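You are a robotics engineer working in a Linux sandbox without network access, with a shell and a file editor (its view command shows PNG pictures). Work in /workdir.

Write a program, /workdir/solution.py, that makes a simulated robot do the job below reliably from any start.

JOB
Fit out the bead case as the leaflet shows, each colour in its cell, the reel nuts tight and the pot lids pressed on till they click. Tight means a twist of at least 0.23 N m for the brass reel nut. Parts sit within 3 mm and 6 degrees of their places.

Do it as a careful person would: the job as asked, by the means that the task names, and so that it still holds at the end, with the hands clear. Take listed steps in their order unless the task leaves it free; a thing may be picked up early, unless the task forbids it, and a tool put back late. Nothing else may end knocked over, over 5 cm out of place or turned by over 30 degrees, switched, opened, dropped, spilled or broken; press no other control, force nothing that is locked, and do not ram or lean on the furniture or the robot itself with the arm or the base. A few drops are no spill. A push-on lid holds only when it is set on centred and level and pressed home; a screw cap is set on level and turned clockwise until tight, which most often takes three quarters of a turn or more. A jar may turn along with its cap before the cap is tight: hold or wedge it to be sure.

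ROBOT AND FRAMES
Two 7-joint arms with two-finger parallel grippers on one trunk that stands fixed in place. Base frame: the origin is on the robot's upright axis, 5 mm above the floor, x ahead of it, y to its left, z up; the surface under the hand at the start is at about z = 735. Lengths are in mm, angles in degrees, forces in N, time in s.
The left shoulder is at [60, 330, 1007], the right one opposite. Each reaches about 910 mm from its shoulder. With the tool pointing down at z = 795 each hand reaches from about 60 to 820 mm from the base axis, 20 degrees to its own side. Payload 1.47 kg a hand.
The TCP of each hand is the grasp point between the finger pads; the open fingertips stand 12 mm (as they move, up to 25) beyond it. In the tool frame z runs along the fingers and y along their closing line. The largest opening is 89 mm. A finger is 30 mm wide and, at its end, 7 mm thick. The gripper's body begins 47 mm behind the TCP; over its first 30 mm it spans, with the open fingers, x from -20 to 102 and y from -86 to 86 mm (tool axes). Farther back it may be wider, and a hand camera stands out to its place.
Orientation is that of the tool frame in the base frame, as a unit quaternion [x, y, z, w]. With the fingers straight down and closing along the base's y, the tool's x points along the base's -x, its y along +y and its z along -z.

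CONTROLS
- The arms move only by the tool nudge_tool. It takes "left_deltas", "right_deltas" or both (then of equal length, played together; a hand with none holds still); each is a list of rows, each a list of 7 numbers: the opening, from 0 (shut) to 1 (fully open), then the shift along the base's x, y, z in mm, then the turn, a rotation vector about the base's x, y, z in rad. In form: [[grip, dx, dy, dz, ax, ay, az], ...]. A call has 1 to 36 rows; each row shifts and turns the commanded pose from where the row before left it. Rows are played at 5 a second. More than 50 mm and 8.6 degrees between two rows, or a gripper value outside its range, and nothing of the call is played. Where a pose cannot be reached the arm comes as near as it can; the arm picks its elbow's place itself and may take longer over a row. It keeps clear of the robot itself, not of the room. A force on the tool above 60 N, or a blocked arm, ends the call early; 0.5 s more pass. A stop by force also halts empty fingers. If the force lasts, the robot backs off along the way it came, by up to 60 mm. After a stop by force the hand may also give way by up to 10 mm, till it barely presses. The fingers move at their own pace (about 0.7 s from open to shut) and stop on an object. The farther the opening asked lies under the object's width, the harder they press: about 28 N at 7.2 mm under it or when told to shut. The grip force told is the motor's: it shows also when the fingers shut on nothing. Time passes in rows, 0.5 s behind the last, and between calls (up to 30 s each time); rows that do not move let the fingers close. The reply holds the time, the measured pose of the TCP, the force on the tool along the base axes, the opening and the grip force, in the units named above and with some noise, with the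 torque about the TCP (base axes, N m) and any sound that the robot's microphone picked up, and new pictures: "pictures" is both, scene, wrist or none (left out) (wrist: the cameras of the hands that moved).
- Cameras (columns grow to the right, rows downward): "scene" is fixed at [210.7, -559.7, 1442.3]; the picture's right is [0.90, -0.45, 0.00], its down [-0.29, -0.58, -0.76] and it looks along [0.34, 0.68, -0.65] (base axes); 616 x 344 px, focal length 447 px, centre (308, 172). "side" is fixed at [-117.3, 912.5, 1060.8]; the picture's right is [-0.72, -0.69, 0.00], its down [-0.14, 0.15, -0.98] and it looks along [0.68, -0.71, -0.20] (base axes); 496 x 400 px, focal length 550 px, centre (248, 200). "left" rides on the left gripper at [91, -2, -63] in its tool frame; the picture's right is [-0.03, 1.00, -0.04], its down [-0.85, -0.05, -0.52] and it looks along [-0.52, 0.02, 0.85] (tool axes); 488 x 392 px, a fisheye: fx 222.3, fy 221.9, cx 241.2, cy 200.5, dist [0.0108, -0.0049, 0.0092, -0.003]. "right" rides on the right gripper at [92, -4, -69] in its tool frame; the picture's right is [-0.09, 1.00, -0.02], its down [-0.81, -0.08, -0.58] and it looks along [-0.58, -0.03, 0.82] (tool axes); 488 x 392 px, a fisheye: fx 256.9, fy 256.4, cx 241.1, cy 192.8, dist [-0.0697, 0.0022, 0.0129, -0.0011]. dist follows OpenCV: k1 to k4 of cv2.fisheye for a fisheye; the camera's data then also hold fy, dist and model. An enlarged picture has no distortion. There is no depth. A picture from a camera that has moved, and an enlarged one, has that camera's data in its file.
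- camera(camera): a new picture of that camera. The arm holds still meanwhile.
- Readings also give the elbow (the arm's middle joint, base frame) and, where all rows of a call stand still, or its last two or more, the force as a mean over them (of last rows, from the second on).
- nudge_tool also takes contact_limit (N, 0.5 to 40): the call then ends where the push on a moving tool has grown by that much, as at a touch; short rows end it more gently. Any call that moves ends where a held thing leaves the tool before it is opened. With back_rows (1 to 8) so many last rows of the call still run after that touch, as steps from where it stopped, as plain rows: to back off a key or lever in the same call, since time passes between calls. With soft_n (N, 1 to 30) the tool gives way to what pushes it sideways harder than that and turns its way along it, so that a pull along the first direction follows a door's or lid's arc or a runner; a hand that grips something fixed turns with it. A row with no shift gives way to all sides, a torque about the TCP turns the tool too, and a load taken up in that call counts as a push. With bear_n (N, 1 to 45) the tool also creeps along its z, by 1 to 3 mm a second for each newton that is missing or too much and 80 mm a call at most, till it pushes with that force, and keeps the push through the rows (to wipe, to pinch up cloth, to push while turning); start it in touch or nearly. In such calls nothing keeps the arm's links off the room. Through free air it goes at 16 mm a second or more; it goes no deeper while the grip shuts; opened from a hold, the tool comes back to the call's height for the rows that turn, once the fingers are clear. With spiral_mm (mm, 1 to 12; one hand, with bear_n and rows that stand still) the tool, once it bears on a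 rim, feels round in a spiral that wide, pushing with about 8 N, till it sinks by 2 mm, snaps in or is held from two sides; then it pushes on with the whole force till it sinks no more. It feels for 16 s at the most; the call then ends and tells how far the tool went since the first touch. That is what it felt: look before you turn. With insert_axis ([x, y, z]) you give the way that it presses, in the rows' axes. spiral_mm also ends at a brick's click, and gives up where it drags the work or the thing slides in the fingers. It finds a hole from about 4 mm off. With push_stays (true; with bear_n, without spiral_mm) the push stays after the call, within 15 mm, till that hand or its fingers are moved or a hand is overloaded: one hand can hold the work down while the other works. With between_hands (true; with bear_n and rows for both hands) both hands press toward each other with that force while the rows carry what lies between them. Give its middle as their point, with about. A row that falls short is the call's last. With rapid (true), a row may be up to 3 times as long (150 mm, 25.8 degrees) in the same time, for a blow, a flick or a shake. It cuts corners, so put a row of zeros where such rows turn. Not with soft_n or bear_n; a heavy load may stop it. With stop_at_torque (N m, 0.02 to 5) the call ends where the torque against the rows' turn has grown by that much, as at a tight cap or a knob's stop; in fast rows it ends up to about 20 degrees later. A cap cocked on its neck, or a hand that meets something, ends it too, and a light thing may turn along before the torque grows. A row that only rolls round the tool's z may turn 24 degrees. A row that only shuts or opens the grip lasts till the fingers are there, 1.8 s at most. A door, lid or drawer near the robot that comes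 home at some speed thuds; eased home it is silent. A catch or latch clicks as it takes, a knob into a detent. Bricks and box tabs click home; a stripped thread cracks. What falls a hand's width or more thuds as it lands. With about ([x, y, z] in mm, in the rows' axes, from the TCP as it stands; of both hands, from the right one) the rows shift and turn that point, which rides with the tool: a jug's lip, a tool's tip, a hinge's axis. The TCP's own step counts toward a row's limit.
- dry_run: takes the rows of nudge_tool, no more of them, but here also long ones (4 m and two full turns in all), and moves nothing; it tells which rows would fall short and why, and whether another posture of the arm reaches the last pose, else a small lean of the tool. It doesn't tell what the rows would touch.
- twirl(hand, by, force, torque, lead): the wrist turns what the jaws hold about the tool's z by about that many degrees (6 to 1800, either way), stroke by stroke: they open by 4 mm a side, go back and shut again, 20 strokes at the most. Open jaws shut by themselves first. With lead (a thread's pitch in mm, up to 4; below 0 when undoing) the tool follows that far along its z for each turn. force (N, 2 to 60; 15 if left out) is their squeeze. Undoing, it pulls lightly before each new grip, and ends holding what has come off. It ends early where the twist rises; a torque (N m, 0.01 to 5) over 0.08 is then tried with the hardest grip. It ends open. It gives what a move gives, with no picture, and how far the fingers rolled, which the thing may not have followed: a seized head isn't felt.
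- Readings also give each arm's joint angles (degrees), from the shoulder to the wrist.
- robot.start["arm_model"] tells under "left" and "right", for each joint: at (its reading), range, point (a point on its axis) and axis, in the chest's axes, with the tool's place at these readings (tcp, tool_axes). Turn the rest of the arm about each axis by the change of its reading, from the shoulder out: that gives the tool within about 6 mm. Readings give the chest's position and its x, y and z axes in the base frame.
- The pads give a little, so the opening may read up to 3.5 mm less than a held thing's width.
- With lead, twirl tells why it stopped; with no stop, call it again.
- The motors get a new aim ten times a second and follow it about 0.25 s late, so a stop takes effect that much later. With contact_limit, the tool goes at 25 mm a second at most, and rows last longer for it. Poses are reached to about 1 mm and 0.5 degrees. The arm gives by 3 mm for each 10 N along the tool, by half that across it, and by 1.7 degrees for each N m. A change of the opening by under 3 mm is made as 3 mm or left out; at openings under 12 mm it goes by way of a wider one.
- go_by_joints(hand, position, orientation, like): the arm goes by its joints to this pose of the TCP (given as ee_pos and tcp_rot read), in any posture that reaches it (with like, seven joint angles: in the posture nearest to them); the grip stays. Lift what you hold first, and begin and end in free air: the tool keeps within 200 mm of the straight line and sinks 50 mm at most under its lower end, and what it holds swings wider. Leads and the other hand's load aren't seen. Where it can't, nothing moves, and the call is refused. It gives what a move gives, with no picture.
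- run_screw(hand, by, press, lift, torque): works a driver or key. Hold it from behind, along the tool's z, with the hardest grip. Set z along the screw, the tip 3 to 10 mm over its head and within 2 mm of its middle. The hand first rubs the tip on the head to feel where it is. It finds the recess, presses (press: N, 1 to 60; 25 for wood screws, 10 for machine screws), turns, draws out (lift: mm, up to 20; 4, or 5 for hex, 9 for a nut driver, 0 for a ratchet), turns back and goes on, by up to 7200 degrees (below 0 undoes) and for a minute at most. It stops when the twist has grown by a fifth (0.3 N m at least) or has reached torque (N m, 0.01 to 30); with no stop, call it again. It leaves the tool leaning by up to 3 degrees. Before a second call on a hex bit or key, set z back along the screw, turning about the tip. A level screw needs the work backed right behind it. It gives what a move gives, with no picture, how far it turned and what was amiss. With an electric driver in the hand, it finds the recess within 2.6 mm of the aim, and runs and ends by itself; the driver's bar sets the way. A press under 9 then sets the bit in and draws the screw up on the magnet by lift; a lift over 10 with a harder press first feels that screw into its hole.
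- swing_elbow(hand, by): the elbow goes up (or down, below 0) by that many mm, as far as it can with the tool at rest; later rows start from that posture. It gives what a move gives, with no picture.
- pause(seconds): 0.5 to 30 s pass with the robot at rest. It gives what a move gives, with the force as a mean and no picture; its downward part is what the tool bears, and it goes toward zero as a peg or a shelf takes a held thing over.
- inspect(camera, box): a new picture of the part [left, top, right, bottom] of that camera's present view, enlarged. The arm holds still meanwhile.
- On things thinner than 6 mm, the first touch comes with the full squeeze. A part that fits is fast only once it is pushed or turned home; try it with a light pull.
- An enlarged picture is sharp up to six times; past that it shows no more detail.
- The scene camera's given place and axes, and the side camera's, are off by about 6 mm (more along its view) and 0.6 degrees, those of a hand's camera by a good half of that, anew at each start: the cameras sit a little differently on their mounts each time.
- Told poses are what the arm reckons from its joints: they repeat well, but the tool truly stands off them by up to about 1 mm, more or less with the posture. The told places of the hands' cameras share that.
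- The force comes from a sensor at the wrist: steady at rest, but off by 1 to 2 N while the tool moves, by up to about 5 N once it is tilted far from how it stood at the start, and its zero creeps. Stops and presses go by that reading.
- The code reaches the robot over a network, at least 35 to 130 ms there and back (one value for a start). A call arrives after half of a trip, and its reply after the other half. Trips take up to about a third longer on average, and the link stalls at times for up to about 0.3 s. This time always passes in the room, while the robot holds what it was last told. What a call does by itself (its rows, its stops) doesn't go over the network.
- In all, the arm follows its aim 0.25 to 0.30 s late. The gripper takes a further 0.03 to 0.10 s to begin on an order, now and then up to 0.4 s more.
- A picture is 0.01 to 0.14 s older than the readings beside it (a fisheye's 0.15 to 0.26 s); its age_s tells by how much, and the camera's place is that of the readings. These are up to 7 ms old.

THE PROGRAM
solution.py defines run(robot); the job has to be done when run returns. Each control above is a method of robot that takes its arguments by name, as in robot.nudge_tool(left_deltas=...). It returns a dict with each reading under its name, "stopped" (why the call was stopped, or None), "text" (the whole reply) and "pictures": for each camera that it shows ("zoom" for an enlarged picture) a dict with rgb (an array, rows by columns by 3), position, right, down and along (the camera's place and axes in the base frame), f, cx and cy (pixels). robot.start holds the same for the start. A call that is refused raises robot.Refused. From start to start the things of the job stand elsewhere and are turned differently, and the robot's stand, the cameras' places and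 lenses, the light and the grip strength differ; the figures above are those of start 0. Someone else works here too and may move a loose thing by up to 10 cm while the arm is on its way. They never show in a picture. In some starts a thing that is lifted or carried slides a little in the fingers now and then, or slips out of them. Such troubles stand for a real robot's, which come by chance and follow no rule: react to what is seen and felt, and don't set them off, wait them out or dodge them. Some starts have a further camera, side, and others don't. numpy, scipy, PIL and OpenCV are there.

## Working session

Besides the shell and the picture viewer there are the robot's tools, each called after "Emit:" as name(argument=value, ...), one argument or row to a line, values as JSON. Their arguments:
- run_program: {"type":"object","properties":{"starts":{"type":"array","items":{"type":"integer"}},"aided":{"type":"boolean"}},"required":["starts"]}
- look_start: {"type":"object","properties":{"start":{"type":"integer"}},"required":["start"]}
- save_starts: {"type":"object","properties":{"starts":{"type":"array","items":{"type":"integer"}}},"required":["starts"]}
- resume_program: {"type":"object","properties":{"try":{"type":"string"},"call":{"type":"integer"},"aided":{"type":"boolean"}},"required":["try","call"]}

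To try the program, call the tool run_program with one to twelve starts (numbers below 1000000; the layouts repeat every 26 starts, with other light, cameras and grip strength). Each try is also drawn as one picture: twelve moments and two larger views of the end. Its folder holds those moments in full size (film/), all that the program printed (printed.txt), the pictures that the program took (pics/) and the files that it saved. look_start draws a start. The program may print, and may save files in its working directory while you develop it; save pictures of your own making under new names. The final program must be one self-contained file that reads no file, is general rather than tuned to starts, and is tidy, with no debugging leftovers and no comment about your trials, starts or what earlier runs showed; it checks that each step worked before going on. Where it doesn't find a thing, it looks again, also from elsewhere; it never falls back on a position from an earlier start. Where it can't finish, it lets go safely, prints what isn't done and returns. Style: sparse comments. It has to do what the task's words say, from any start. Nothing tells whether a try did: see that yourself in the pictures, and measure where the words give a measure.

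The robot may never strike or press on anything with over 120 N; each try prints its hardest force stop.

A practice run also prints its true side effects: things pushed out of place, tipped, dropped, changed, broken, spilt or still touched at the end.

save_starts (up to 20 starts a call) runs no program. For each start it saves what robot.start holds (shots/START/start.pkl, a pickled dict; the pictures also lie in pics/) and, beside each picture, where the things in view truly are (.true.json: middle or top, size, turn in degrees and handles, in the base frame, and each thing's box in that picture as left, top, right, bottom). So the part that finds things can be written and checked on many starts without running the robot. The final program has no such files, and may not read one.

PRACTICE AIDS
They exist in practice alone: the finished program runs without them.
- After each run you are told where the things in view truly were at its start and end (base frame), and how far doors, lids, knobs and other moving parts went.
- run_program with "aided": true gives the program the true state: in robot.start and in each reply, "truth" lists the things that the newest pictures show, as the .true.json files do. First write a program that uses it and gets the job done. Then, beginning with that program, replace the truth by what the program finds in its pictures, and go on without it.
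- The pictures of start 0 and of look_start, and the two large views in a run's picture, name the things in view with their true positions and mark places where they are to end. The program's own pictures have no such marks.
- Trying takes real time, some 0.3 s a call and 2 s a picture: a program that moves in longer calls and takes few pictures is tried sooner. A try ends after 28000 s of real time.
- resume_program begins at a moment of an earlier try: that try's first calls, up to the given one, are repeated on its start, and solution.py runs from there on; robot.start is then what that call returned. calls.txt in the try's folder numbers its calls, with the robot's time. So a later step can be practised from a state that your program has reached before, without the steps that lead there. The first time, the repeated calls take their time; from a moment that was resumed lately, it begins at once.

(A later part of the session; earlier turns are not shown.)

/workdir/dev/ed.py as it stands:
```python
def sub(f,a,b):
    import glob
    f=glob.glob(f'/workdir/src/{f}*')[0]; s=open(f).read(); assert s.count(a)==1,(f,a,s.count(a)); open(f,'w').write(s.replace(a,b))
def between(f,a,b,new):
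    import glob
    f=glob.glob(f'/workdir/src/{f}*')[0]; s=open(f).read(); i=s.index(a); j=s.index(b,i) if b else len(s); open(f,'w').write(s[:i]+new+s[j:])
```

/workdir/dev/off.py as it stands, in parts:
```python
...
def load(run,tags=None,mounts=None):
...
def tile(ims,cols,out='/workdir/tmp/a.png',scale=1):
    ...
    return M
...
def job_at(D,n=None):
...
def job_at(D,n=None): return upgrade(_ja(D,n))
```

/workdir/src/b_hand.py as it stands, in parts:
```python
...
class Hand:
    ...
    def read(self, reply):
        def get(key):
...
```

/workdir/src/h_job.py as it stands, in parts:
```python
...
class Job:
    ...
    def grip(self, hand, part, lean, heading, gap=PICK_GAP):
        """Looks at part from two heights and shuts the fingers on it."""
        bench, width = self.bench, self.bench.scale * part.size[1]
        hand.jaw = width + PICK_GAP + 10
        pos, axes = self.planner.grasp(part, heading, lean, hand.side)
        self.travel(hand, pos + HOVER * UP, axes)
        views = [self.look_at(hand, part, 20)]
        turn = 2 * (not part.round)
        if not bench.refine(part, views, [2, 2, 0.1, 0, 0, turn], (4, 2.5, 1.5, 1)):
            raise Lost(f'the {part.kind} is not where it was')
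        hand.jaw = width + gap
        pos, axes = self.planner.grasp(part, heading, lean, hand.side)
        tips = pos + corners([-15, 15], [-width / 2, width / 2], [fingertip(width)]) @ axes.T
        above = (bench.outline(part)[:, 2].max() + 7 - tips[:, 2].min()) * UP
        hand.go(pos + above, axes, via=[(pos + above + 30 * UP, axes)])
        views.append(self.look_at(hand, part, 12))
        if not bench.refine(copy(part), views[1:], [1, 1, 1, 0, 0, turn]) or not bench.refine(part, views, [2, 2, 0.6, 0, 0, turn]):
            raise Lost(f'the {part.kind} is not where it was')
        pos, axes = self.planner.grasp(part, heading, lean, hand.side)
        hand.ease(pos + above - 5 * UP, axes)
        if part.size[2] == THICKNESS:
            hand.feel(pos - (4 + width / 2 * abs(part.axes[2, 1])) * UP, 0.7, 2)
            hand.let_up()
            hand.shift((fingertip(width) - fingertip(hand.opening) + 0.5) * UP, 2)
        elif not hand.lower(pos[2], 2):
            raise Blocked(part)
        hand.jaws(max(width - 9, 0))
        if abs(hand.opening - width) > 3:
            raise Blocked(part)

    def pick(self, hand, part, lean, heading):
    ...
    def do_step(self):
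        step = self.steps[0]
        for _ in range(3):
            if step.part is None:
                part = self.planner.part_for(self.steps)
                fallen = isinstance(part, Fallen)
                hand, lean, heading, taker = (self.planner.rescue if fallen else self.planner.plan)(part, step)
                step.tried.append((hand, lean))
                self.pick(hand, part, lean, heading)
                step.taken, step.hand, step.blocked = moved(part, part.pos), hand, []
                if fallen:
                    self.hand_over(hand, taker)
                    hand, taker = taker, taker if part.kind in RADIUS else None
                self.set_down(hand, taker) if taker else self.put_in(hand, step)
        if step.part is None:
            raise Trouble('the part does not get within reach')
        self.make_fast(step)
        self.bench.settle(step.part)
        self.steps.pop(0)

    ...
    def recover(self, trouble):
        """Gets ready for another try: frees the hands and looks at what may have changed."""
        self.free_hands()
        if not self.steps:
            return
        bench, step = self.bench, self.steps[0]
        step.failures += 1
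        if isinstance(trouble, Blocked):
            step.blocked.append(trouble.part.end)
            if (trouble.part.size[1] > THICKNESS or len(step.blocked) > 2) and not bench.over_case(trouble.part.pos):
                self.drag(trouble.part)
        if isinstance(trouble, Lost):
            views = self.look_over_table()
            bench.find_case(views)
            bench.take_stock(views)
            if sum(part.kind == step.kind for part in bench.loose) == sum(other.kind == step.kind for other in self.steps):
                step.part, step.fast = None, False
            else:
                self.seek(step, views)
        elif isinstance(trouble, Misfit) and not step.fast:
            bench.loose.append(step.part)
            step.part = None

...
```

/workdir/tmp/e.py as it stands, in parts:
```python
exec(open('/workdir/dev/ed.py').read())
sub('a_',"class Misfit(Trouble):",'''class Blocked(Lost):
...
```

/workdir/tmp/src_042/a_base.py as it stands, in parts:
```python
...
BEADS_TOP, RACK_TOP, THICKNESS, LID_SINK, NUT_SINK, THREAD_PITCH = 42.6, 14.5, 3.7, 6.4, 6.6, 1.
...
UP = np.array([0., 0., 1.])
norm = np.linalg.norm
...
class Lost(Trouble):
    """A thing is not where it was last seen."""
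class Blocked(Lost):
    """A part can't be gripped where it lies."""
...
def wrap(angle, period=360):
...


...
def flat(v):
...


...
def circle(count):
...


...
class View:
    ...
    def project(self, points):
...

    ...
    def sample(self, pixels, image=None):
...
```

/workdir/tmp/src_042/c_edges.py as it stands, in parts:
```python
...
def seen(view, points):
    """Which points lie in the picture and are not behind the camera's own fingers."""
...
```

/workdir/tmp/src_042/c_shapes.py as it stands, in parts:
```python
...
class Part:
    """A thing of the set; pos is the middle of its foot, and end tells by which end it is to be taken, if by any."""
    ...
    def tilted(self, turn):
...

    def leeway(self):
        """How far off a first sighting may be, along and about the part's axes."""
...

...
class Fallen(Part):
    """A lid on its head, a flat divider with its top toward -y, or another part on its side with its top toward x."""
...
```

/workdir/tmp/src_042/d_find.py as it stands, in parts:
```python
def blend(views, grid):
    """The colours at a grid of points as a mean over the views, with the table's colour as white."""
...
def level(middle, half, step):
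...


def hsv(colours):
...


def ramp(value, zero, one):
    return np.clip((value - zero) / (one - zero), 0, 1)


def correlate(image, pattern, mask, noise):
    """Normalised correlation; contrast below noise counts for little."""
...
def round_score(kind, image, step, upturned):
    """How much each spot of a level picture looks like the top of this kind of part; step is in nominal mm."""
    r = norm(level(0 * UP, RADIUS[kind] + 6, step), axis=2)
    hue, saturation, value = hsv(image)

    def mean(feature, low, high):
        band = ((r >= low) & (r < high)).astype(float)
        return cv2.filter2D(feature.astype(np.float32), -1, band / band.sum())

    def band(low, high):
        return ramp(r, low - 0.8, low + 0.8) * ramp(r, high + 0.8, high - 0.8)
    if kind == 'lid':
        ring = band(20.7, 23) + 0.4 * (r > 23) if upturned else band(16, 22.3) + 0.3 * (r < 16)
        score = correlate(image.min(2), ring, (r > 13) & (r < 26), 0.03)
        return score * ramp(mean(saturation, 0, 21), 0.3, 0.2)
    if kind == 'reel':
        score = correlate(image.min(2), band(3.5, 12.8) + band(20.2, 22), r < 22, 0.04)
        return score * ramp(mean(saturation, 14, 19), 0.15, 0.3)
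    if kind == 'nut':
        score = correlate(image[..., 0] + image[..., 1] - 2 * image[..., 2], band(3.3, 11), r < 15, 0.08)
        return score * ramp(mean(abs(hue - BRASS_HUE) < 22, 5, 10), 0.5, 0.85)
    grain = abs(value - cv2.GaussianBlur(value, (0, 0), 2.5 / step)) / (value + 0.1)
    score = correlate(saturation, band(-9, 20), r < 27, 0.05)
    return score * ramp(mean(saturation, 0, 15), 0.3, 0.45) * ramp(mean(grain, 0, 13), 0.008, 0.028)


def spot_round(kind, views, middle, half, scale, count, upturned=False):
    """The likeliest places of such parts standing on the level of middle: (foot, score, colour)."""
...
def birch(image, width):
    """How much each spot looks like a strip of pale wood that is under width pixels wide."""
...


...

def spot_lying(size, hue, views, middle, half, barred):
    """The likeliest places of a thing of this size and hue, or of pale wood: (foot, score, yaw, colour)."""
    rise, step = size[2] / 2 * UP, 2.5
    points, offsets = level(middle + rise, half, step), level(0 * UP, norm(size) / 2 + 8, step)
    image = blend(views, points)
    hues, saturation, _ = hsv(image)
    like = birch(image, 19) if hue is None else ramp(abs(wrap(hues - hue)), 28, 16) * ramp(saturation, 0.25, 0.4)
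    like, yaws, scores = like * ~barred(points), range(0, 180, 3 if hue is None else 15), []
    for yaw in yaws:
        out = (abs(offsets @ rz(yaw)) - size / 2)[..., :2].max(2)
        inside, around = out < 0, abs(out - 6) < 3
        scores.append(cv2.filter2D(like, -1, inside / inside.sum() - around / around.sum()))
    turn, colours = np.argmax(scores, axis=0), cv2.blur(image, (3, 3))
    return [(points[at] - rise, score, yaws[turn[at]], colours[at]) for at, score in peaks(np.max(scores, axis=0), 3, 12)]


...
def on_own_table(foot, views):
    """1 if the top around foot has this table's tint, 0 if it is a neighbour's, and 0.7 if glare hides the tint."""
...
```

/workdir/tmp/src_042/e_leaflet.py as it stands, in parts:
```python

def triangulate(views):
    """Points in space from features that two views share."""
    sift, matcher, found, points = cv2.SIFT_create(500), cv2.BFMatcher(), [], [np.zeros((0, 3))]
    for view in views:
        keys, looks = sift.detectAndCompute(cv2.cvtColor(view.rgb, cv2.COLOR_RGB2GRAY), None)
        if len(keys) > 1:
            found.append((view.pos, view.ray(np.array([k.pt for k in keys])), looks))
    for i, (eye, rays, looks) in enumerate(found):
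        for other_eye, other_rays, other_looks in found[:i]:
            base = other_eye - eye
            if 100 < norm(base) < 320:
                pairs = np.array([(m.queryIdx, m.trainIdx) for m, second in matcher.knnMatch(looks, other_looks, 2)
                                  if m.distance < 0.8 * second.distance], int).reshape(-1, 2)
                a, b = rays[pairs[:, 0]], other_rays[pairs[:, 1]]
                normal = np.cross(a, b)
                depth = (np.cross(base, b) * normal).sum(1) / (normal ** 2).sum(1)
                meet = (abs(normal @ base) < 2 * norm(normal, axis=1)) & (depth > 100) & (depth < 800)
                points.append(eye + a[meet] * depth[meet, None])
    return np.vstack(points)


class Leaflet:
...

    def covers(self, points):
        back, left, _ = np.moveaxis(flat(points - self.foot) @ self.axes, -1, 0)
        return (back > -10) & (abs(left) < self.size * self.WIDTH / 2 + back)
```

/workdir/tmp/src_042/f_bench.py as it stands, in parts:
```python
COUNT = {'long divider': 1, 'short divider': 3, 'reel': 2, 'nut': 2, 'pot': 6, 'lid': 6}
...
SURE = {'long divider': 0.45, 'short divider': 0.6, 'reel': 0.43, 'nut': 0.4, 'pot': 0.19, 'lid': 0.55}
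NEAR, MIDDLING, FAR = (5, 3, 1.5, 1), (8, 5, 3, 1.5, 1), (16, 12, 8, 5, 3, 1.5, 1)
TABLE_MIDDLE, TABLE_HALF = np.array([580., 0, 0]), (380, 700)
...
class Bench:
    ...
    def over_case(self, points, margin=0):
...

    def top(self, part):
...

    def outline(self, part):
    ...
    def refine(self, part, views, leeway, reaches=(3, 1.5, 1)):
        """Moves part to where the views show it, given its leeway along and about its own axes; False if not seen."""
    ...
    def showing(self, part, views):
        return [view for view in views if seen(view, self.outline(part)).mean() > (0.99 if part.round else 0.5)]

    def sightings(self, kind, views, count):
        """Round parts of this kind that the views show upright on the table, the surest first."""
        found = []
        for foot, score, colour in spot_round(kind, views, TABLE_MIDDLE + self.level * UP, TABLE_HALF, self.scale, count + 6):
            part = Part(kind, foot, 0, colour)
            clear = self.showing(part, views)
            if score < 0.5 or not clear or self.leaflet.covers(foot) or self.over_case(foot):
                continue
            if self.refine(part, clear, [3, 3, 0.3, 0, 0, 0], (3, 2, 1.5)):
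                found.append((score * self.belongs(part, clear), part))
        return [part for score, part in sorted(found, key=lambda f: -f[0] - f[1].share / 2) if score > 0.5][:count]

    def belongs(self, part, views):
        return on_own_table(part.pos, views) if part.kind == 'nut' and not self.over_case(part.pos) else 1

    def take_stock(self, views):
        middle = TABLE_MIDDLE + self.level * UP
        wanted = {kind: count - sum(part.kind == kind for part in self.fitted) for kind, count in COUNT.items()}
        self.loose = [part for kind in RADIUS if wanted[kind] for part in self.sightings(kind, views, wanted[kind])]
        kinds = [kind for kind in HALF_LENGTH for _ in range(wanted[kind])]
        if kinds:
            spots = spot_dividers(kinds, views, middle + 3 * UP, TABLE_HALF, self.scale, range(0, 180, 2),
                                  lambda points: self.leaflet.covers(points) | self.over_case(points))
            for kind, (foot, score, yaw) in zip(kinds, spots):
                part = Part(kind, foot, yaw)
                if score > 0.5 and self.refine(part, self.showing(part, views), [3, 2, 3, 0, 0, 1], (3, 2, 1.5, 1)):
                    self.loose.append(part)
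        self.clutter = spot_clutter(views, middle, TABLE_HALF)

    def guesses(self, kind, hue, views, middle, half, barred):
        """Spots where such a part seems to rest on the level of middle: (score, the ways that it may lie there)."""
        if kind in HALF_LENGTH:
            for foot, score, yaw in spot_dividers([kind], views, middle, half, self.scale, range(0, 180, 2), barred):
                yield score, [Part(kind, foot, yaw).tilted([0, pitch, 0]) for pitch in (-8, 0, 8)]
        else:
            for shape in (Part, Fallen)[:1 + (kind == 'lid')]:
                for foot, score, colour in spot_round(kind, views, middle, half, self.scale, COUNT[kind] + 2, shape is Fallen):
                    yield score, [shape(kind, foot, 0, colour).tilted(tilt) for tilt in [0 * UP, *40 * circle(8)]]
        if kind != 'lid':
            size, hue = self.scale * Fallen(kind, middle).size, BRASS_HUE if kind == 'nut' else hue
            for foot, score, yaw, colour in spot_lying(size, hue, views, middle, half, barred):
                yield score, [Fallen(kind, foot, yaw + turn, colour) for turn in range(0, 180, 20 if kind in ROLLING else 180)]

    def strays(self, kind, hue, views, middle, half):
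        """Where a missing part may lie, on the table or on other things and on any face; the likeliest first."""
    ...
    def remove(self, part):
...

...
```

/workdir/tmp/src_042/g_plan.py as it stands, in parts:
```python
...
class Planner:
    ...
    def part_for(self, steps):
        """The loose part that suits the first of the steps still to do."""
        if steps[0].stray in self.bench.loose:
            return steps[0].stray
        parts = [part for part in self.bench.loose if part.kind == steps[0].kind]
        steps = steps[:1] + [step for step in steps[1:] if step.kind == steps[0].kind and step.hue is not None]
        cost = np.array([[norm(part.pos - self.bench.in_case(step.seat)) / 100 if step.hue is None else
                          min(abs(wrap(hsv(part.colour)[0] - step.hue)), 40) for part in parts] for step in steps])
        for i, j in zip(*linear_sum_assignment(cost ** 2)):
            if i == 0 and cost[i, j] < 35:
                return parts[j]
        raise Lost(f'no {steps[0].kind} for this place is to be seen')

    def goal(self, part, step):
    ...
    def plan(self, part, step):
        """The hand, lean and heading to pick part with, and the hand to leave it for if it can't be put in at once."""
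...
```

View /workdir/runs/045_start117/film.png

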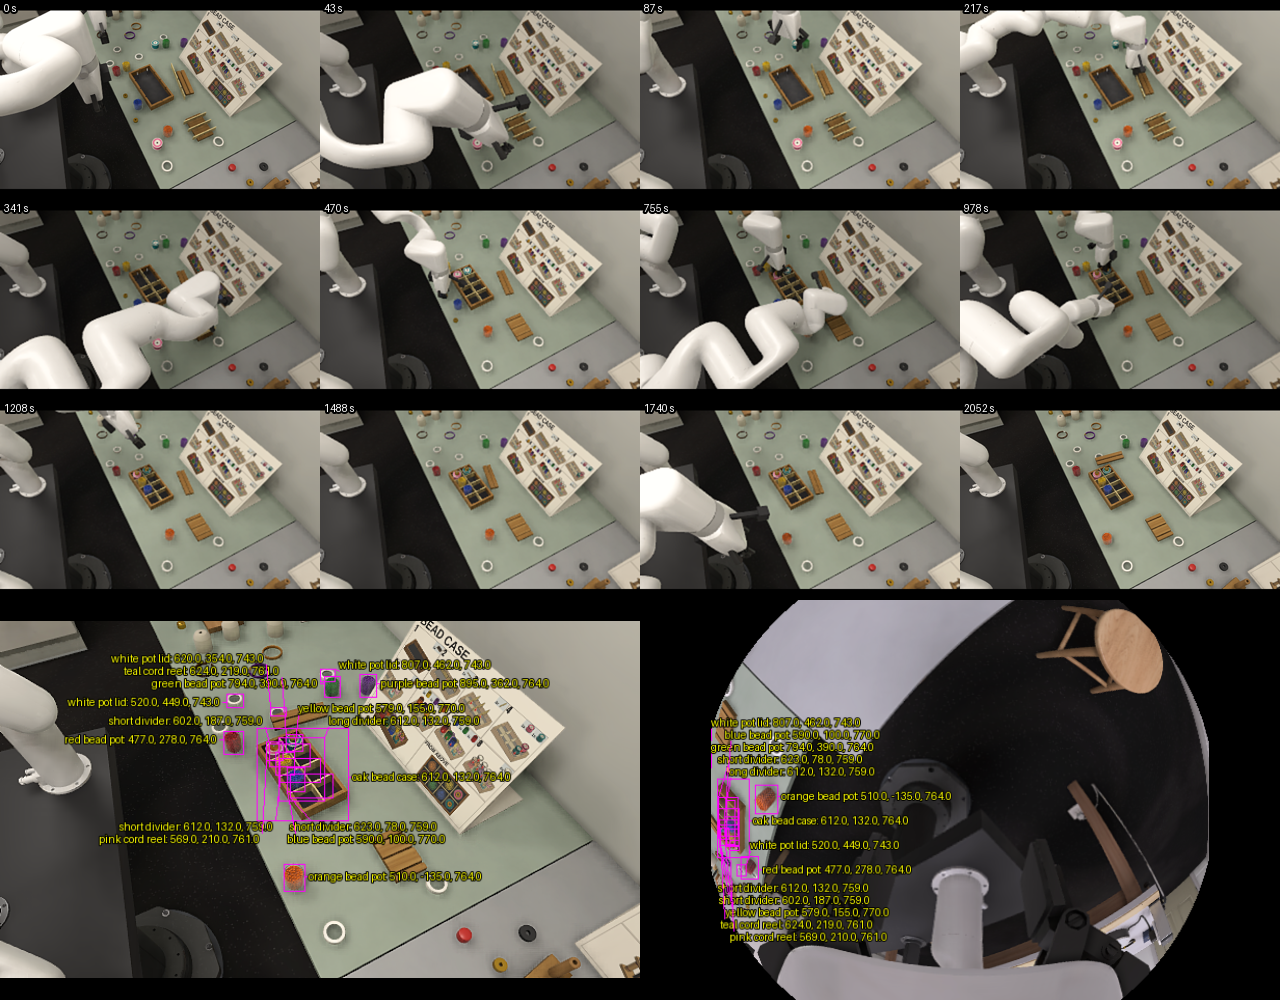

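```bash
cd /workdir && cat dev/off.py | head -40; cat > tmp/p1.py <<'E'
exec(open('/workdir/dev/off.py').read())
D,V=load('045_start117'); job=job_at(D); b=job.bench
ims=[]
for vs in ([v for v in V if v.tag=='look_over_table'][k*24:k*24+24] for k in range(3)):
    for foot,score,colour in spot_round('pot',vs,TABLE_MIDDLE+b.level*UP,TABLE_HALF,b.scale,8):
        part=Part('pot',foot,0,colour); clear=b.showing(part,vs)
        ok=clear and b.refine(part,clear,[3,3,.3,0,0,0],(3,2,1.5))
        print(foot[:2].round(),round(score,2),colour.round(2),len(clear),bool(b.leaflet.covers(foot)),round(part.share,2),end=' | ')
    print()
    for xy in ((523,43),(895,362),(794,390),(604,-132)):
        im=blend(vs,level(np.array([*xy,b.level+b.scale*BEADS_TOP]),40,1.25)); ims.append(cv2.resize(np.clip(im*200,0,255).astype(np.uint8),(200,200),interpolation=cv2.INTER_CUBIC))
tile(ims,6)
E
python tmp/p1.py
```

```text
import glob,pickle,sys,os,time
for _f in sorted(glob.glob('/workdir/src/*.py')): exec(compile(open(_f).read(),_f,'exec'))
np.set_printoptions(precision=2, suppress=True, linewidth=200)
class FH:
    linkage=Hand.linkage
def load(run,tags=None,mounts=None):
    if not run.startswith('/'): run='/workdir/runs/'+run
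    D=pickle.load(open(run+'/log.pkl','rb')); F=sorted(glob.glob(run+'/pics/*_zoom.png'),key=lambda f:int(os.path.basename(f).split('_')[0]))[-len(D['log']):]
    assert len(F)==len(D['log']),(len(F),len(D['log']))
    V=[]
    for e,f in zip(D['log'],F):
        if tags and not any(e['tag'].startswith(t) for t in tags): continue
        h=None
        if 'p' in e:
            h=FH(); h.pos=np.array(e['p']); h.axes=Rotation.from_quat(e['quat']).as_matrix(); h.opening=e['o']; h.name=e['hand']; h.tint=(D.get('tints') or {}).get(e['hand']); h.mount=(mounts or D.get('mounts') or {}).get(e['hand'],np.zeros(6)); h.offsets=(not mounts and D.get('offsets') or {}).get(e['hand'],np.zeros(6)); h.model=D['start']['arm_model'][h.name]; h.joints=np.array(e['q']); h.shoulder=np.add(D['start']['chest position'],h.model['point'][0])
        v=View(dict(e['pic'],rgb=cv2.imread(f)[...,::-1].copy()),h); v.tag=e['tag']; v.n=e['n']; v.e=e; v.file=f; V.append(v)
    return D,V
def truths(D):
    T={}
    for e in [D['start']]+D['log']:
        for t in e.get('truth') or []: T[(t['name'],tuple(np.round(np.array(t['centre'])/8)))]=t
    return list(T.values())
def tile(ims,cols,out='/workdir/tmp/a.png',scale=1):
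    if scale!=1: ims=[cv2.resize(np.asarray(i,np.float32),None,fx=scale,fy=scale,interpolation=cv2.INTER_AREA if scale<1 else cv2.INTER_CUBIC) for i in ims]
    h=max(i.shape[0] for i in ims); w=max(i.shape[1] for i in ims); rows=(len(ims)+cols-1)//cols
    M=np.zeros((rows*h,cols*w,3),np.uint8)
    for k,i in enumerate(ims): M[k//cols*h:k//cols*h+i.shape[0],k%cols*w:k%cols*w+i.shape[1]]=np.clip(i if i.ndim==3 else i[...,None],0,255)
    if out: cv2.imwrite(out,M[...,::-1])
    return M
def dots(im,px,col=(255,0,0),r=0):
    for p in np.reshape(px,(-1,2)):
        if np.all(np.abs(p)<5000): cv2.circle(im,(int(round(p[0])),int(round(p[1]))),r,col,-1)
    return im
def label(im,t,at=(3,12)): cv2.putText(im,t,at,0,.42,(0,0,0),3); cv2.putText(im,t,at,0,.42,(255,255,0),1); return im
import io,zlib
class Up(pickle.Unpickler):
    def persistent_load(s,i): return None if i=='robot' else np.zeros(i,np.uint8) if isinstance(i,tuple) else globals()[i]
def job_at(D,n=None):
    n=n or min(D['check']); return Up(io.BytesIO(zlib.decompress(D['check'][n]))).load()
def upgrade(job):
[534. 291.] 0.94 [1.12 0.85 0.2 ] 9 False 0.38 | [476. 278.] 0.94 [0.92 0.24 0.29] 5 False 0.36 | [794. 389.] 0.89 [0.28 0.66 0.31] 4 False 0.36 | [894. 361.] 0.88 [0.59 0.3  0.8 ] 4 True 0.35 | [639. 240.] 0.57 [0.53 0.37 0.25] 7 False 0.03 | [676.  35.] 0.57 [0.55 0.37 0.25] 5 False 0.04 | [ 608. -134.] 0.56 [1.07 0.48 0.22] 9 False 0.19 | [868. 215.] 0.55 [0.7  0.42 0.33] 4 True 0.04 | 
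[478. 278.] 0.94 [0.88 0.23 0.28] 4 False 0.41 | [522.  42.] 0.93 [0.27 0.37 0.92] 4 False 0.33 | [534. 290.] 0.92 [1.08 0.83 0.2 ] 5 False 0.33 | [794. 389.] 0.9 [0.27 0.65 0.3 ] 4 False 0.4 | [894. 361.] 0.89 [0.58 0.29 0.78] 4 True 0.34 | [ 605. -134.] 0.77 [1.05 0.47 0.21] 9 False 0.3 | [676.  38.] 0.6 [0.5  0.35 0.23] 5 False 0.04 | [868. 215.] 0.54 [0.73 0.43 0.34] 5 True 0.04 | 
[794. 389.] 0.86 [0.27 0.66 0.3 ] 3 False 0.42 | [894. 361.] 0.85 [0.59 0.31 0.79] 3 True 0.38 | [580. 155.] 0.81 [1.07 0.82 0.21] 8 False 0.22 | [ 605. -134.] 0.66 [1.07 0.48 0.21] 5 False 0.38 | [869. 215.] 0.6 [0.71 0.44 0.34] 5 True 0.08 | [622. 218.] 0.57 [0.95 0.77 0.41] 4 False 0.02 | [478. 278.] 0.56 [0.9  0.24 0.28] 5 False 0.4 | [569. 209.] 0.55 [1.1  0.81 0.48] 8 False 0.23 | 
```

View /workdir/tmp/a.png

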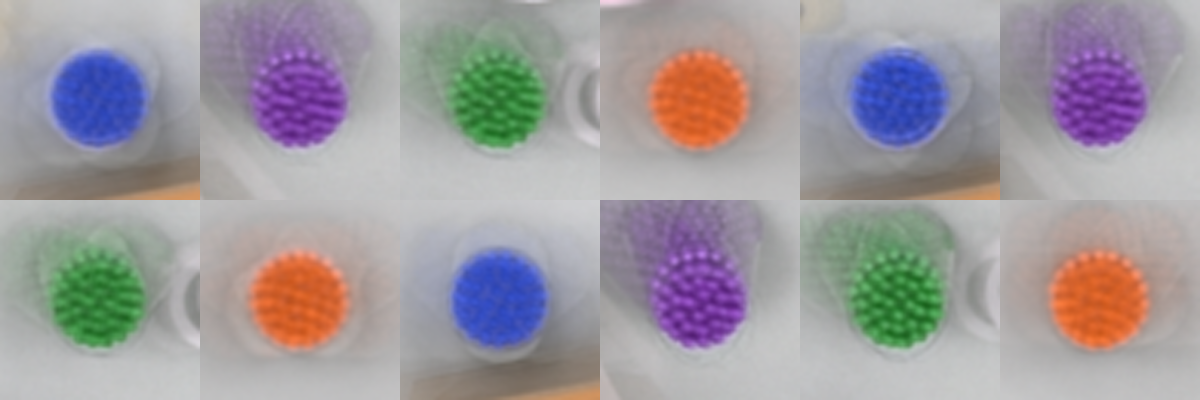

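```bash
cd /workdir && cat > tmp/p2.py <<'E'
exec(open('/workdir/dev/off.py').read())
out=[]
for run in sorted(glob.glob('/workdir/runs/04[0125]_*')+glob.glob('/workdir/runs/03[5-9]_*')):
    try:
        D=pickle.load(open(run+'/log.pkl','rb')); b=job_at(D).bench
    except Exception as e: continue
    L=b.leaflet; P=np.array([p.pos for p in b.loose]+([[895,362,0]] if '117' in run else []))
    back,left,_=(flat(P-L.foot)@L.axes).T; m=abs(left)<L.size*L.WIDTH/2
    if m.any(): out.append((round(back[m].max()),run[-12:]))
print(sorted(out)[::-1][:14])
E
python tmp/p2.py
```

```text
[(-34, '/041_start25'), (-35, '042_start106'), (-38, '042_start111'), (-43, '042_start114'), (-43, '/039_start23'), (-43, '/035_start88'), (-44, '/041_start48'), (-44, '/039_start22'), (-45, '/041_start49'), (-46, '042_start108'), (-47, '042_start112'), (-48, '045_start115'), (-49, '045_start112'), (-50, '045_start125')]
```

```bash
cd /workdir && cp -r src tmp/src_045 && python - <<'E'
exec(open('/workdir/dev/ed.py').read())
sub('d_','''    grain = abs(value - cv2.GaussianBlur(value, (0, 0), 2.5 / step)) / (value + 0.1)
    score = correlate(saturation, band(-9, 20), r < 27, 0.05)
    return score * ramp(mean(saturation, 0, 15), 0.3, 0.45) * ramp(mean(grain, 0, 13), 0.008, 0.028)
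''','''    return correlate(saturation, band(-9, 20), r < 27, 0.05) * ramp(mean(saturation, 0, 15), 0.3, 0.45)
''')
sub('d_','hue, saturation, value = hsv(image)\n\n    def mean','hue, saturation, _ = hsv(image)\n\n    def mean')
sub('d_','def triangulate(views):','''def graininess(middle, views):
    """How grainy the thing at middle looks, all over and in every direction; beads do, and wood doesn't."""
    grains = []
    for view in views:
        patch = view.sample(view.project(middle + level(0 * UP, 13, 0.8) @ view.axes)).max(2)
        dx, dy = np.gradient(cv2.GaussianBlur(np.log(patch + 20), (0, 0), 1))
        xx, xy, yy = (cv2.GaussianBlur(product, (0, 0), 4) for product in (dx * dx, dx * dy, dy * dy))
        grains.append(np.median(xx + yy - np.hypot(xx - yy, 2 * xy)))
    return np.sqrt(abs(np.median(grains)) / 2)


def triangulate(views):''')
E
cat > tmp/p3.py <<'E'
exec(open('/workdir/dev/off.py').read())
rows=[]
runs=sorted(glob.glob('/workdir/runs/04[0125]_*')+glob.glob('/workdir/runs/03[5-9]_*'))[int(sys.argv[1])::2]
for run in runs:
    try:
        D,V=load(run,['look_over_table']); b=job_at(D).bench
    except Exception as e: continue
    if len(V)<24: continue
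    T=np.array([f['pos'][:2] for f in D['fits'] if f['kind']=='pot' and f['who'].startswith('grip')]+[p.pos[:2] for p in b.loose if p.kind=='pot']+[[0,0]]+([[895,362]] if '117' in run else []))
    if '117' in run: T=T[~((T[:,0]>700)&(T[:,1]<300))]
    for k in sorted({0,len(V)//24-1}):
        vs=V[24*k:24*k+24]; mid=TABLE_MIDDLE+b.level*UP
        for foot,score,colour in spot_round('pot',vs,mid,TABLE_HALF,b.scale,16):
            part=Part('pot',foot,0,colour); clear=b.showing(part,vs)
            if score>.45 and clear and not b.over_case(foot):
                b.refine(part,clear,[3,3,.3,0,0,0],(3,2,1.5))
                rows.append(('up',run[-12:],k,*foot[:2].round(),norm(T-foot[:2],axis=1).min()<8,score,part.share,graininess(part.pos+24*UP,clear),bool(b.leaflet.covers(foot))))
        if k:
          for hue in (2,22,46):
            for foot,score,yaw,colour in spot_lying(b.scale*Fallen('pot',mid).size,hue,vs,mid,TABLE_HALF,b.leaflet.covers):
                part=Fallen('pot',foot,yaw,colour); clear=sorted(b.showing(part,vs),key=lambda v:norm(v.pos-foot))[:4]
                if score>.35 and clear and b.refine(part,clear,part.leeway(),MIDDLING):
                    rows.append(('fall',run[-12:],k,*foot[:2].round(),norm(T-foot[:2],axis=1).min()<30,score,part.share,graininess(part.pos+22*UP,clear),bool(b.over_case(foot))))
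pickle.dump(rows,open(f'/workdir/tmp/p3_{sys.argv[1]}.pkl','wb'))
E
export OMP_NUM_THREADS=1; (timeout 560 python tmp/p3.py 0 & timeout 560 python tmp/p3.py 1; wait) 2>&1 | tail -5
cat > tmp/p4.py <<'E'
import pickle,numpy as np
R=sum((pickle.load(open(f'/workdir/tmp/p3_{k}.pkl','rb')) for k in (0,1)),[])
f=lambda r:f"{r[1][-8:]}/{r[2]} ({r[3]:.0f},{r[4]:.0f}) s{r[6]:.2f} sh{r[7]:.2f} g{1000*r[8]:.1f}{' C' if r[9] else ''}"
for kind in ('up','fall'):
    T=[r for r in R if r[0]==kind and r[5]]; F=[r for r in R if r[0]==kind and not r[5] and r[7]>.15]
    print(kind,len(T),len(F),'true pct',[np.percentile([r[i] for r in T],[0,1,5,50]).round(4) for i in (6,7,8)])
    print(' lowest true',[f(r) for r in sorted(T,key=lambda r:r[8])[:4]]); print(' lowshare',[f(r) for r in sorted(T,key=lambda r:r[7])[:4]])
    print(' false',[f(r) for r in sorted(F,key=lambda r:-r[8])[:24]])
E
python tmp/p4.py
```

```text
Traceback (most recent call last):
  File "/workdir/tmp/p3.py", line 17, in <module>
    rows.append(('up',run[-12:],k,*foot[:2].round(),norm(T-foot[:2],axis=1).min()<8,score,part.share,graininess(part.pos+24*UP,clear),bool(b.leaflet.covers(foot))))
                                                                                                     ^^^^^^^^^^
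NameError: name 'graininess' is not definedTraceback (most recent call last):
  File "<stdin>", line 8, in <module>
  File "<string>", line 3, in sub
AssertionError: ('/workdir/src/d_find.py', 'def triangulate(views):', 0)
Traceback (most recent call last):
  File "/workdir/tmp/p4.py", line 2, in <module>
    R=sum((pickle.load(open(f'/workdir/tmp/p3_{k}.pkl','rb')) for k in (0,1)),[])
  File "/workdir/tmp/p4.py", line 2, in <genexpr>
    R=sum((pickle.load(open(f'/workdir/tmp/p3_{k}.pkl','rb')) for k in (0,1)),[])
                       ~~~~^^^^^^^^^^^^^^^^^^^^^^^^^^^^^^^^^
FileNotFoundError: [Errno 2] No such file or directory: '/workdir/tmp/p3_0.pkl'
```

```bash
cd /workdir && cat >> src/d_find.py <<'E'


def graininess(middle, views):
    """How grainy the thing at middle looks, all over and in every direction; beads do, and wood doesn't."""
    grains = []
    for view in views:
        patch = view.sample(view.project(middle + level(0 * UP, 13, 0.8) @ view.axes)).max(2)
        dx, dy = np.gradient(cv2.GaussianBlur(np.log(patch + 20), (0, 0), 1))
        xx, xy, yy = (cv2.GaussianBlur(product, (0, 0), 4) for product in (dx * dx, dx * dy, dy * dy))
        grains.append(np.median(xx + yy - np.hypot(xx - yy, 2 * xy)))
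    return np.sqrt(abs(np.median(grains)) / 2)
E
export OMP_NUM_THREADS=1; (timeout 560 python tmp/p3.py 0 & timeout 560 python tmp/p3.py 1; wait) 2>&1 | tail -5; python tmp/p4.py
```

```text
up 388 8 true pct [array([0.8458, 0.8691, 0.8939, 0.9306]), array([0.1594, 0.1909, 0.2494, 0.385 ]), array([0.02  , 0.0234, 0.0277, 0.039 ])]
 lowest true ['start104/0 (536,514) s0.93 sh0.27 g20.0', 'start120/0 (800,6) s0.89 sh0.47 g21.9', '_start15/0 (652,-340) s0.92 sh0.29 g22.7', 'start104/0 (654,261) s0.93 sh0.26 g22.8']
 lowshare ['_start22/0 (639,375) s0.90 sh0.16 g35.3', '_start12/0 (526,249) s0.92 sh0.17 g30.4', '_start12/0 (620,58) s0.93 sh0.19 g34.1', '_start25/1 (465,-144) s0.92 sh0.19 g29.2']
 false ['start117/8 (509,-135) s0.95 sh0.39 g31.0', 'start112/0 (960,-71) s0.58 sh0.17 g27.5 C', '_start12/0 (704,182) s0.92 sh0.17 g26.2', '_start49/0 (428,700) s0.58 sh0.16 g5.8', 'start108/1 (689,6) s0.49 sh0.16 g4.4', '_start15/1 (696,692) s0.51 sh0.16 g4.4', '_start20/7 (682,-571) s0.51 sh0.17 g4.2', 'start107/0 (626,554) s0.46 sh0.17 g2.6']
fall 4 91 true pct [array([0.6282, 0.6296, 0.6353, 0.7337]), array([0.1905, 0.1909, 0.1925, 0.2061]), array([0.0393, 0.0394, 0.0399, 0.0436])]
 lowest true ['start125/1 (650,372) s0.68 sh0.19 g39.3', '_start20/7 (450,322) s0.63 sh0.20 g43.6', '_start19/7 (415,425) s0.79 sh0.23 g43.6', 'start116/3 (625,58) s0.86 sh0.21 g52.3']
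 lowshare ['start125/1 (650,372) s0.68 sh0.19 g39.3', '_start20/7 (450,322) s0.63 sh0.20 g43.6', 'start116/3 (625,58) s0.86 sh0.21 g52.3', '_start19/7 (415,425) s0.79 sh0.23 g43.6']
 false ['_start23/5 (672,-22) s0.62 sh0.22 g49.8 C', '_start25/1 (598,60) s0.46 sh0.20 g36.0 C', 'start104/1 (478,115) s0.54 sh0.30 g27.4 C', 'start125/1 (602,30) s0.57 sh0.21 g22.6 C', 'start124/3 (602,-112) s0.51 sh0.27 g21.8 C', '_start12/13 (520,-248) s0.44 sh0.22 g19.8 C', '_start19/1 (810,-442) s0.74 sh0.23 g17.8', 'start124/3 (810,-642) s0.38 sh0.23 g16.7', 'start109/1 (800,668) s0.41 sh0.29 g16.1', '_start23/5 (802,-568) s0.79 sh0.23 g16.1', 'start124/3 (680,-688) s0.37 sh0.34 g14.6', '_start15/1 (820,695) s0.60 sh0.42 g14.4', 'start114/1 (885,-470) s0.37 sh0.31 g13.8', '_start16/2 (780,640) s0.41 sh0.20 g13.3', '_start15/4 (820,695) s0.56 sh0.40 g12.1', '_start15/1 (495,-700) s0.86 sh0.39 g12.1', '_start15/4 (490,-700) s0.85 sh0.37 g11.9', 'start113/2 (532,-588) s0.70 sh0.34 g11.4', 'start113/2 (532,-588) s0.79 sh0.34 g11.4', 'start125/1 (715,-460) s0.78 sh0.36 g11.0', 'start115/1 (728,-442) s0.77 sh0.32 g11.0', 'start118/1 (662,-485) s0.77 sh0.20 g10.7', '_start15/1 (632,-700) s0.86 sh0.19 g10.5', '_start15/1 (632,-700) s0.56 sh0.19 g10.5']
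```

```bash
cd /workdir && cat > tmp/p5.py <<'E'
exec(open('/workdir/dev/off.py').read())
for run in sorted(glob.glob('/workdir/runs/0[2-4]*')):
    try:
        D=pickle.load(open(run+'/log.pkl','rb')); F={tuple(f['views']):f for f in D['fits'] if f['kind']=='pot' and f['who'].startswith('study')}
        if not F: continue
        D,V=load(run)
    except Exception as e: continue
    T=open(run+'/trace.txt').read(); out=[]
    for f in F.values():
        fallen=f['leeway'][0]==6; part=(Fallen if fallen else Part)('pot',f['pos']); part.axes=f['axes']
        vs=[v for v in V if v.tag=='look_over_table' and v.n<f['views'][0]][-24:]; mid=part.pos+23*part.axes[:,2]
        clear=sorted([v for v in vs if seen(v,mid+25*circle(8)).all()],key=lambda v:norm(v.pos-mid))[:4]
        out.append(f"{'F' if fallen else 'U'}({mid[0]:.0f},{mid[1]:.0f}) {1000*graininess(mid,clear) if clear else 0:.0f}/{1000*graininess(mid,[v for v in V if v.n in f['views']]):.0f}")
    print(run[-12:],*out)
E
python tmp/p5.py
```

```text
/032_start52 U(395,475) 50/64
/033_start78 U(658,502) 27/64
/039_start12 U(448,79) 32/61 U(622,135) 27/58 U(649,-686) 8/2 U(529,249) 33/62
/041_start24 U(826,140) 42/66
045_start117 U(523,43) 27/63 F(778,57) 4/5 F(755,169) 4/4 F(727,109) 4/6 U(607,-149) 26/59 F(742,180) 3/6 F(740,119) 4/5
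```

```bash
cd /workdir && python - <<'E'
exec(open('/workdir/dev/ed.py').read())
sub('e_','''    def covers(self, points):''','''    def hides(self, point, eye):
        a, b = (np.array([eye, point]) - self.foot) @ self.axes / self.size
        _, left, up = a + (b - a) * a[0] / (a[0] - b[0])
        return a[0] < 0 < b[0] and abs(left) < self.WIDTH / 2 and up < self.TALL

    def covers(self, points):''')
sub('f_','''        return [view for view in views if seen(view, self.outline(part)).mean() > (0.99 if part.round else 0.5)]
''','''        return [view for view in views if seen(view, self.outline(part)).mean() > (0.99 if part.round else 0.5)
                and not self.leaflet.hides(self.top(part), view.pos)]
''')
between('f_','    def sightings(self','    def take_stock','''    def sightings(self, kind, views, count):
        """Round parts of this kind that the views show upright on the table, the surest first."""
        found = []
        for foot, score, colour in spot_round(kind, views, TABLE_MIDDLE + self.level * UP, TABLE_HALF, self.scale, SPOTS[kind]):
            part = Part(kind, foot, 0, colour)
            clear = self.showing(part, views)
            if score < 0.5 or not clear or self.over_case(foot):
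                continue
            if self.refine(part, clear, [3, 3, 0.3, 0, 0, 0], (3, 2, 1.5)) or (kind == 'pot' and score > 0.8):
                found.append((score * self.belongs(part, clear), part))
        return [part for score, part in sorted(found, key=lambda f: -f[0] - f[1].share / 2) if score > 0.5][:count]

    def belongs(self, part, views):
        """How likely a thing that is shaped like this part is one of the set."""
        if part.kind == 'pot':
            return ramp(graininess((part.pos + self.top(part)) / 2, views), 0.008, 0.018)
        return on_own_table(part.pos, views) if part.kind == 'nut' and not self.over_case(part.pos) else 1

''')
sub('f_',"NEAR, MIDDLING, FAR =","SPOTS = {'reel': 8, 'nut': 10, 'pot': 18, 'lid': 12}\nNEAR, MIDDLING, FAR =")
sub('f_','''                for foot, score, colour in spot_round(kind, views, middle, half, self.scale, COUNT[kind] + 2, shape is Fallen):
                    yield score, [shape(kind, foot, 0, colour).tilted(tilt) for tilt in [0 * UP, *40 * circle(8)]]
''','''                for foot, score, colour in spot_round(kind, views, middle, half, self.scale, SPOTS[kind] - 4, shape is Fallen):
                    if hue is None or hue_gap(colour, hue) < 18:
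                        yield score, [shape(kind, foot, 0, colour).tilted(tilt) for tilt in [0 * UP, *40 * circle(8)]]
''')
sub('d_','def ramp(value','''def hue_gap(colours, hue):
    return abs(wrap(hsv(colours)[0] - hue))


def ramp(value''')
sub('d_','''    hues, saturation, _ = hsv(image)
    like = birch(image, 19) if hue is None else ramp(abs(wrap(hues - hue)), 28, 16) * ramp(saturation, 0.25, 0.4)''','''    like = birch(image, 19) if hue is None else ramp(hue_gap(image, hue), 28, 16) * ramp(hsv(image)[1], 0.25, 0.4)''')
sub('g_','min(abs(wrap(hsv(part.colour)[0] - step.hue)), 40)','min(hue_gap(part.colour, step.hue), 40)')
sub('g_','''        for i, j in zip(*linear_sum_assignment(cost ** 2)):
            if i == 0 and cost[i, j] < 35:
                return parts[j]
        raise Lost(f'no {steps[0].kind} for this place is to be seen')
''','''        return next((parts[j] for i, j in zip(*linear_sum_assignment(cost ** 2)) if i == 0 and cost[i, j] < 35), None)
''')
sub('g_','"""The loose part that suits the first of the steps still to do."""','"""The loose part that suits the first of the steps still to do, if there is one."""')
sub('h_','''                part = self.planner.part_for(self.steps)
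''','''                part = self.planner.part_for(self.steps)
                if part is None:
                    raise Lost(f'no {step.kind} for this place is to be seen')
''')
sub('h_','''            if sum(part.kind == step.kind for part in bench.loose) == sum(other.kind == step.kind for other in self.steps):
''','''            at_hand, needed = (sum(item.kind == step.kind for item in items) for items in (bench.loose, self.steps))
            if self.planner.part_for(self.steps) and (at_hand == needed or step.hue is not None):
''')
sub('h_','''        if abs(hand.opening - width) > 3:
            raise Blocked(part)
''','''        if hand.opening > width + 3:
            raise Blocked(part)
        if hand.opening < width - 3:
            raise Lost(f'the fingers have missed the {part.kind}')
''')
E
cat > tmp/p6.py <<'E'
exec(open('/workdir/dev/off.py').read())
runs=sorted(glob.glob('/workdir/runs/04[0125]_*')+glob.glob('/workdir/runs/03[5-9]_*'))[int(sys.argv[1])::2]; G=[]; n=0
for run in runs:
    try:
        D,V=load(run,['look_over_table']); job=job_at(D); b=job.bench
    except Exception as e: continue
    if len(V)<24 or b.fitted: continue
    old=b.loose; b.take_stock(V[:24]); n+=1
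    d=lambda A,B:[(p.kind,*p.pos[:2].round().astype(int).tolist(),round(p.share,2).item()) for p in A if all(q.kind!=p.kind or norm(q.pos-p.pos)>6 for q in B)]
    if d(old,b.loose) or d(b.loose,old) or len(b.loose)!=20: print(run[-12:],len(b.loose),'gone',d(old,b.loose),'new',d(b.loose,old))
    for k,s in enumerate(job.steps):
        if s.hue is not None:
            p=job.planner.part_for([s]+[t for t in job.steps if t is not s])
            if p: G.append((round(float(hue_gap(p.colour,s.hue))),s.kind,round(float(s.hue))))
print(n,sorted(G)[::-1][:8])
E
export OMP_NUM_THREADS=1; (timeout 570 python tmp/p6.py 0 & timeout 570 python tmp/p6.py 1; wait) 2>&1 | tail -30
```

```text
/039_start12 18 gone [] new [('reel', 799, 130, 0.5), ('nut', 517, 95, 0.26), ('pot', 446, 79, 0.22), ('pot', 526, 249, 0.18), ('pot', 704, 182, 0.17)]
/039_start22 19 gone [('lid', 595, 470, 0.72)] new []
22 [(23, 'reel', 168), (22, 'reel', 343), (21, 'reel', 177), (20, 'reel', 167), (19, 'reel', 350), (19, 'reel', 348), (19, 'reel', 175), (19, 'reel', 174)]
/036_start87 19 gone [('long divider', 636, -34, 0.92)] new []
/039_start15 19 gone [('lid', 362, -246, 0.47)] new [('short divider', 565, -302, 0.47)]
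/041_start24 20 gone [] new [('pot', 825, 141, 0.3)]
045_start117 20 gone [] new [('pot', 604, -133, 0.45), ('pot', 523, 43, 0.39), ('pot', 894, 362, 0.35)]
23 [(24, 'reel', 344), (24, 'reel', 171), (19, 'reel', 176), (18, 'reel', 181), (18, 'reel', 180), (18, 'reel', 173), (17, 'reel', 177), (17, 'reel', 177)]
```

```bash
cd /workdir && python - <<'E'
exec(open('/workdir/dev/ed.py').read())
sub('f_','hue_gap(colour, hue) < 18','hue_gap(colour, hue) < HUE_RANGE[kind]')
sub('f_',"NEAR, MIDDLING, FAR =","HUE_RANGE = {'reel': 45, 'nut': 22, 'pot': 16}\nNEAR, MIDDLING, FAR =")
sub('f_','spot_lying(size, hue, views,','spot_lying(size, hue, HUE_RANGE.get(kind), views,')
sub('d_','def spot_lying(size, hue, views,','def spot_lying(size, hue, hue_range, views,')
sub('d_','ramp(hue_gap(image, hue), 28, 16)','ramp(hue_gap(image, hue) - hue_range, 6, -6)')
E
cat > tmp/p7.py <<'E'
exec(open('/workdir/dev/off.py').read().replace('/workdir/src/',sys.argv[1]))
for run in ('039_start22','036_start87','039_start15'):
    D,V=load(run,['look_over_table']); b=job_at(D).bench; b.take_stock(V[:24]); print(run,len(b.loose),end='; ')
if 'tmp' not in sys.argv[1]:
  G={}
  for run in glob.glob('/workdir/runs/04[0125]_*'):
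    try: job=job_at(pickle.load(open(run+'/log.pkl','rb')))
    except Exception: continue
    for s in job.steps:
        if s.kind=='pot':
            p=job.planner.part_for([s]+[t for t in job.steps if t is not s])
            if p: G.setdefault(min((0,20,45,120,230,280),key=lambda h:abs(wrap(h-s.hue))),[]).append(float(wrap(hsv(p.colour)[0]-s.hue)))
  print({h:(len(g),round(min(g)),round(max(g))) for h,g in G.items()})
  D,V=load('045_start117',['look_over_table']); job=job_at(D,720); b=job.bench; vs=[v for v in V if v.n<783][-24:]; b.take_stock(vs); s=job.steps[0]
  print(job.planner.part_for(job.steps).pos); b.loose.remove(job.planner.part_for(job.steps))
  t=time.time(); print([(type(p).__name__,p.pos.round()) for p in b.strays('pot',s.hue,vs,TABLE_MIDDLE,TABLE_HALF)],time.time()-t)
  p=[p for p in b.loose if p.kind=='pot' and p.pos[0]>880][0]
  for s in job.steps[:4]:
    w=job.planner.plan(p,s); print(w[0].name,w[1],round(w[2]),w[3] and w[3].name,end='; ')
E
python tmp/p7.py /workdir/tmp/src_045/; echo; python tmp/p7.py /workdir/src/
```

```text
Traceback (most recent call last):
  File "/workdir/tmp/p7.py", line 1, in <module>
    exec(open('/workdir/dev/off.py').read().replace('/workdir/src/',sys.argv[1]))
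                                                                    ^^^
NameError: name 'sys' is not defined. Did you forget to import 'sys'?
Traceback (most recent call last):
  File "/workdir/tmp/p7.py", line 1, in <module>
    exec(open('/workdir/dev/off.py').read().replace('/workdir/src/',sys.argv[1]))
                                                                    ^^^
NameError: name 'sys' is not defined. Did you forget to import 'sys'?
```

```bash
cd /workdir && sed -i '1i import sys' tmp/p7.py; python tmp/p7.py /workdir/tmp/src_045/; echo; python tmp/p7.py /workdir/src/ 2>&1 | tail
```

```text
039_start22 18; 036_start87 19; 039_start15 19; 
039_start22 19; 036_start87 19; 039_start15 19; {45: (32, -10, 1), 280: (31, -8, 5), 0: (32, -11, 7), 230: (30, 2, 11), 120: (32, -9, 11), 20: (31, -11, 1)}
[ 606.38 -148.82  736.31]
[('Part', array([ 608., -148.,  735.]))] 16.68145251274109
left 46 330 left; left 46 330 left; left 46 330 left; left 46 330 left; 
```

```bash
cd /workdir && awk '/^  #/{n=$1} /^TROUBLE|^STEP (short|reel)/{print n,$0}' runs/045_start122/trace.txt | cut -c1-100; grep -E "see_load.*short" runs/045_start122/trace.txt | sed -E 's/ +/ /g' | cut -c1-130 | head -8; awk '/^  #/{n=$1} /^TROUBLE|fit study/{print n,$0}' runs/045_start116/trace.txt | sed -E 's/ +/ /g'| cut -c1-150
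```

```text
#115 STEP short divider 1 116
#343 TROUBLE Trouble the short divider does not go in
#354 STEP short divider 1 354
#371 TROUBLE Trouble the short divider has shifted in the fingers
#382 STEP short divider 1 382
#403 STEP short divider 2 404
#428 STEP short divider 3 429
#461 STEP reel in back cell 4 462
#492 STEP reel in front cell 4 493
#502 TROUBLE Blocked the fingers do not get at the reel
#549 STEP reel in front cell 4 551
 fit see_load<line_up short divider [128] share 0.74 d [ 0.66 -0.06 0. ] [-0. -0. -0.] at [548.82 278.35 839.26]
 fit see_load<line_up short divider [130] share 0.71 d [-1.71 0.5 -0.01] [-0. -0. 0.] at [547.66 277.73 784.5 ]
 fit see_load<line_up short divider [372] share 0.59 d [3.47 0.16 0. ] [-0. -0. 0.] at [552.28 278.33 840.28]
 fit see_load<line_up short divider [395] share 0.69 d [ 0.13 -0.01 -0. ] [-0. -0. 0.] at [549.1 277.97 840.28]
 fit see_load<line_up short divider [397] share 0.88 d [ 0.28 0.15 -0. ] [-0. -0. 0.] at [547.45 275.17 783.7 ]
 fit see_load<line_up short divider [418] share 0.94 d [0.62 0.32 0.02] [-0. 0. 0.] at [552.81 214.92 839.31]
 fit see_load<line_up short divider [420] share 0.79 d [-0.28 -0.07 0. ] [-0. 0. 0.] at [551.94 214.92 784.09]
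 fit see_load<line_up short divider [446] share 0.91 d [0.33 0.27 0.02] [-0. 0. 0.] at [557.32 152.87 839.87]
#123 TROUBLE Lost the short divider has slipped out of the fingers
#444 TROUBLE Lost no nut for this place is to be seen
#644 TROUBLE Lost the pot has slipped out of the fingers
```

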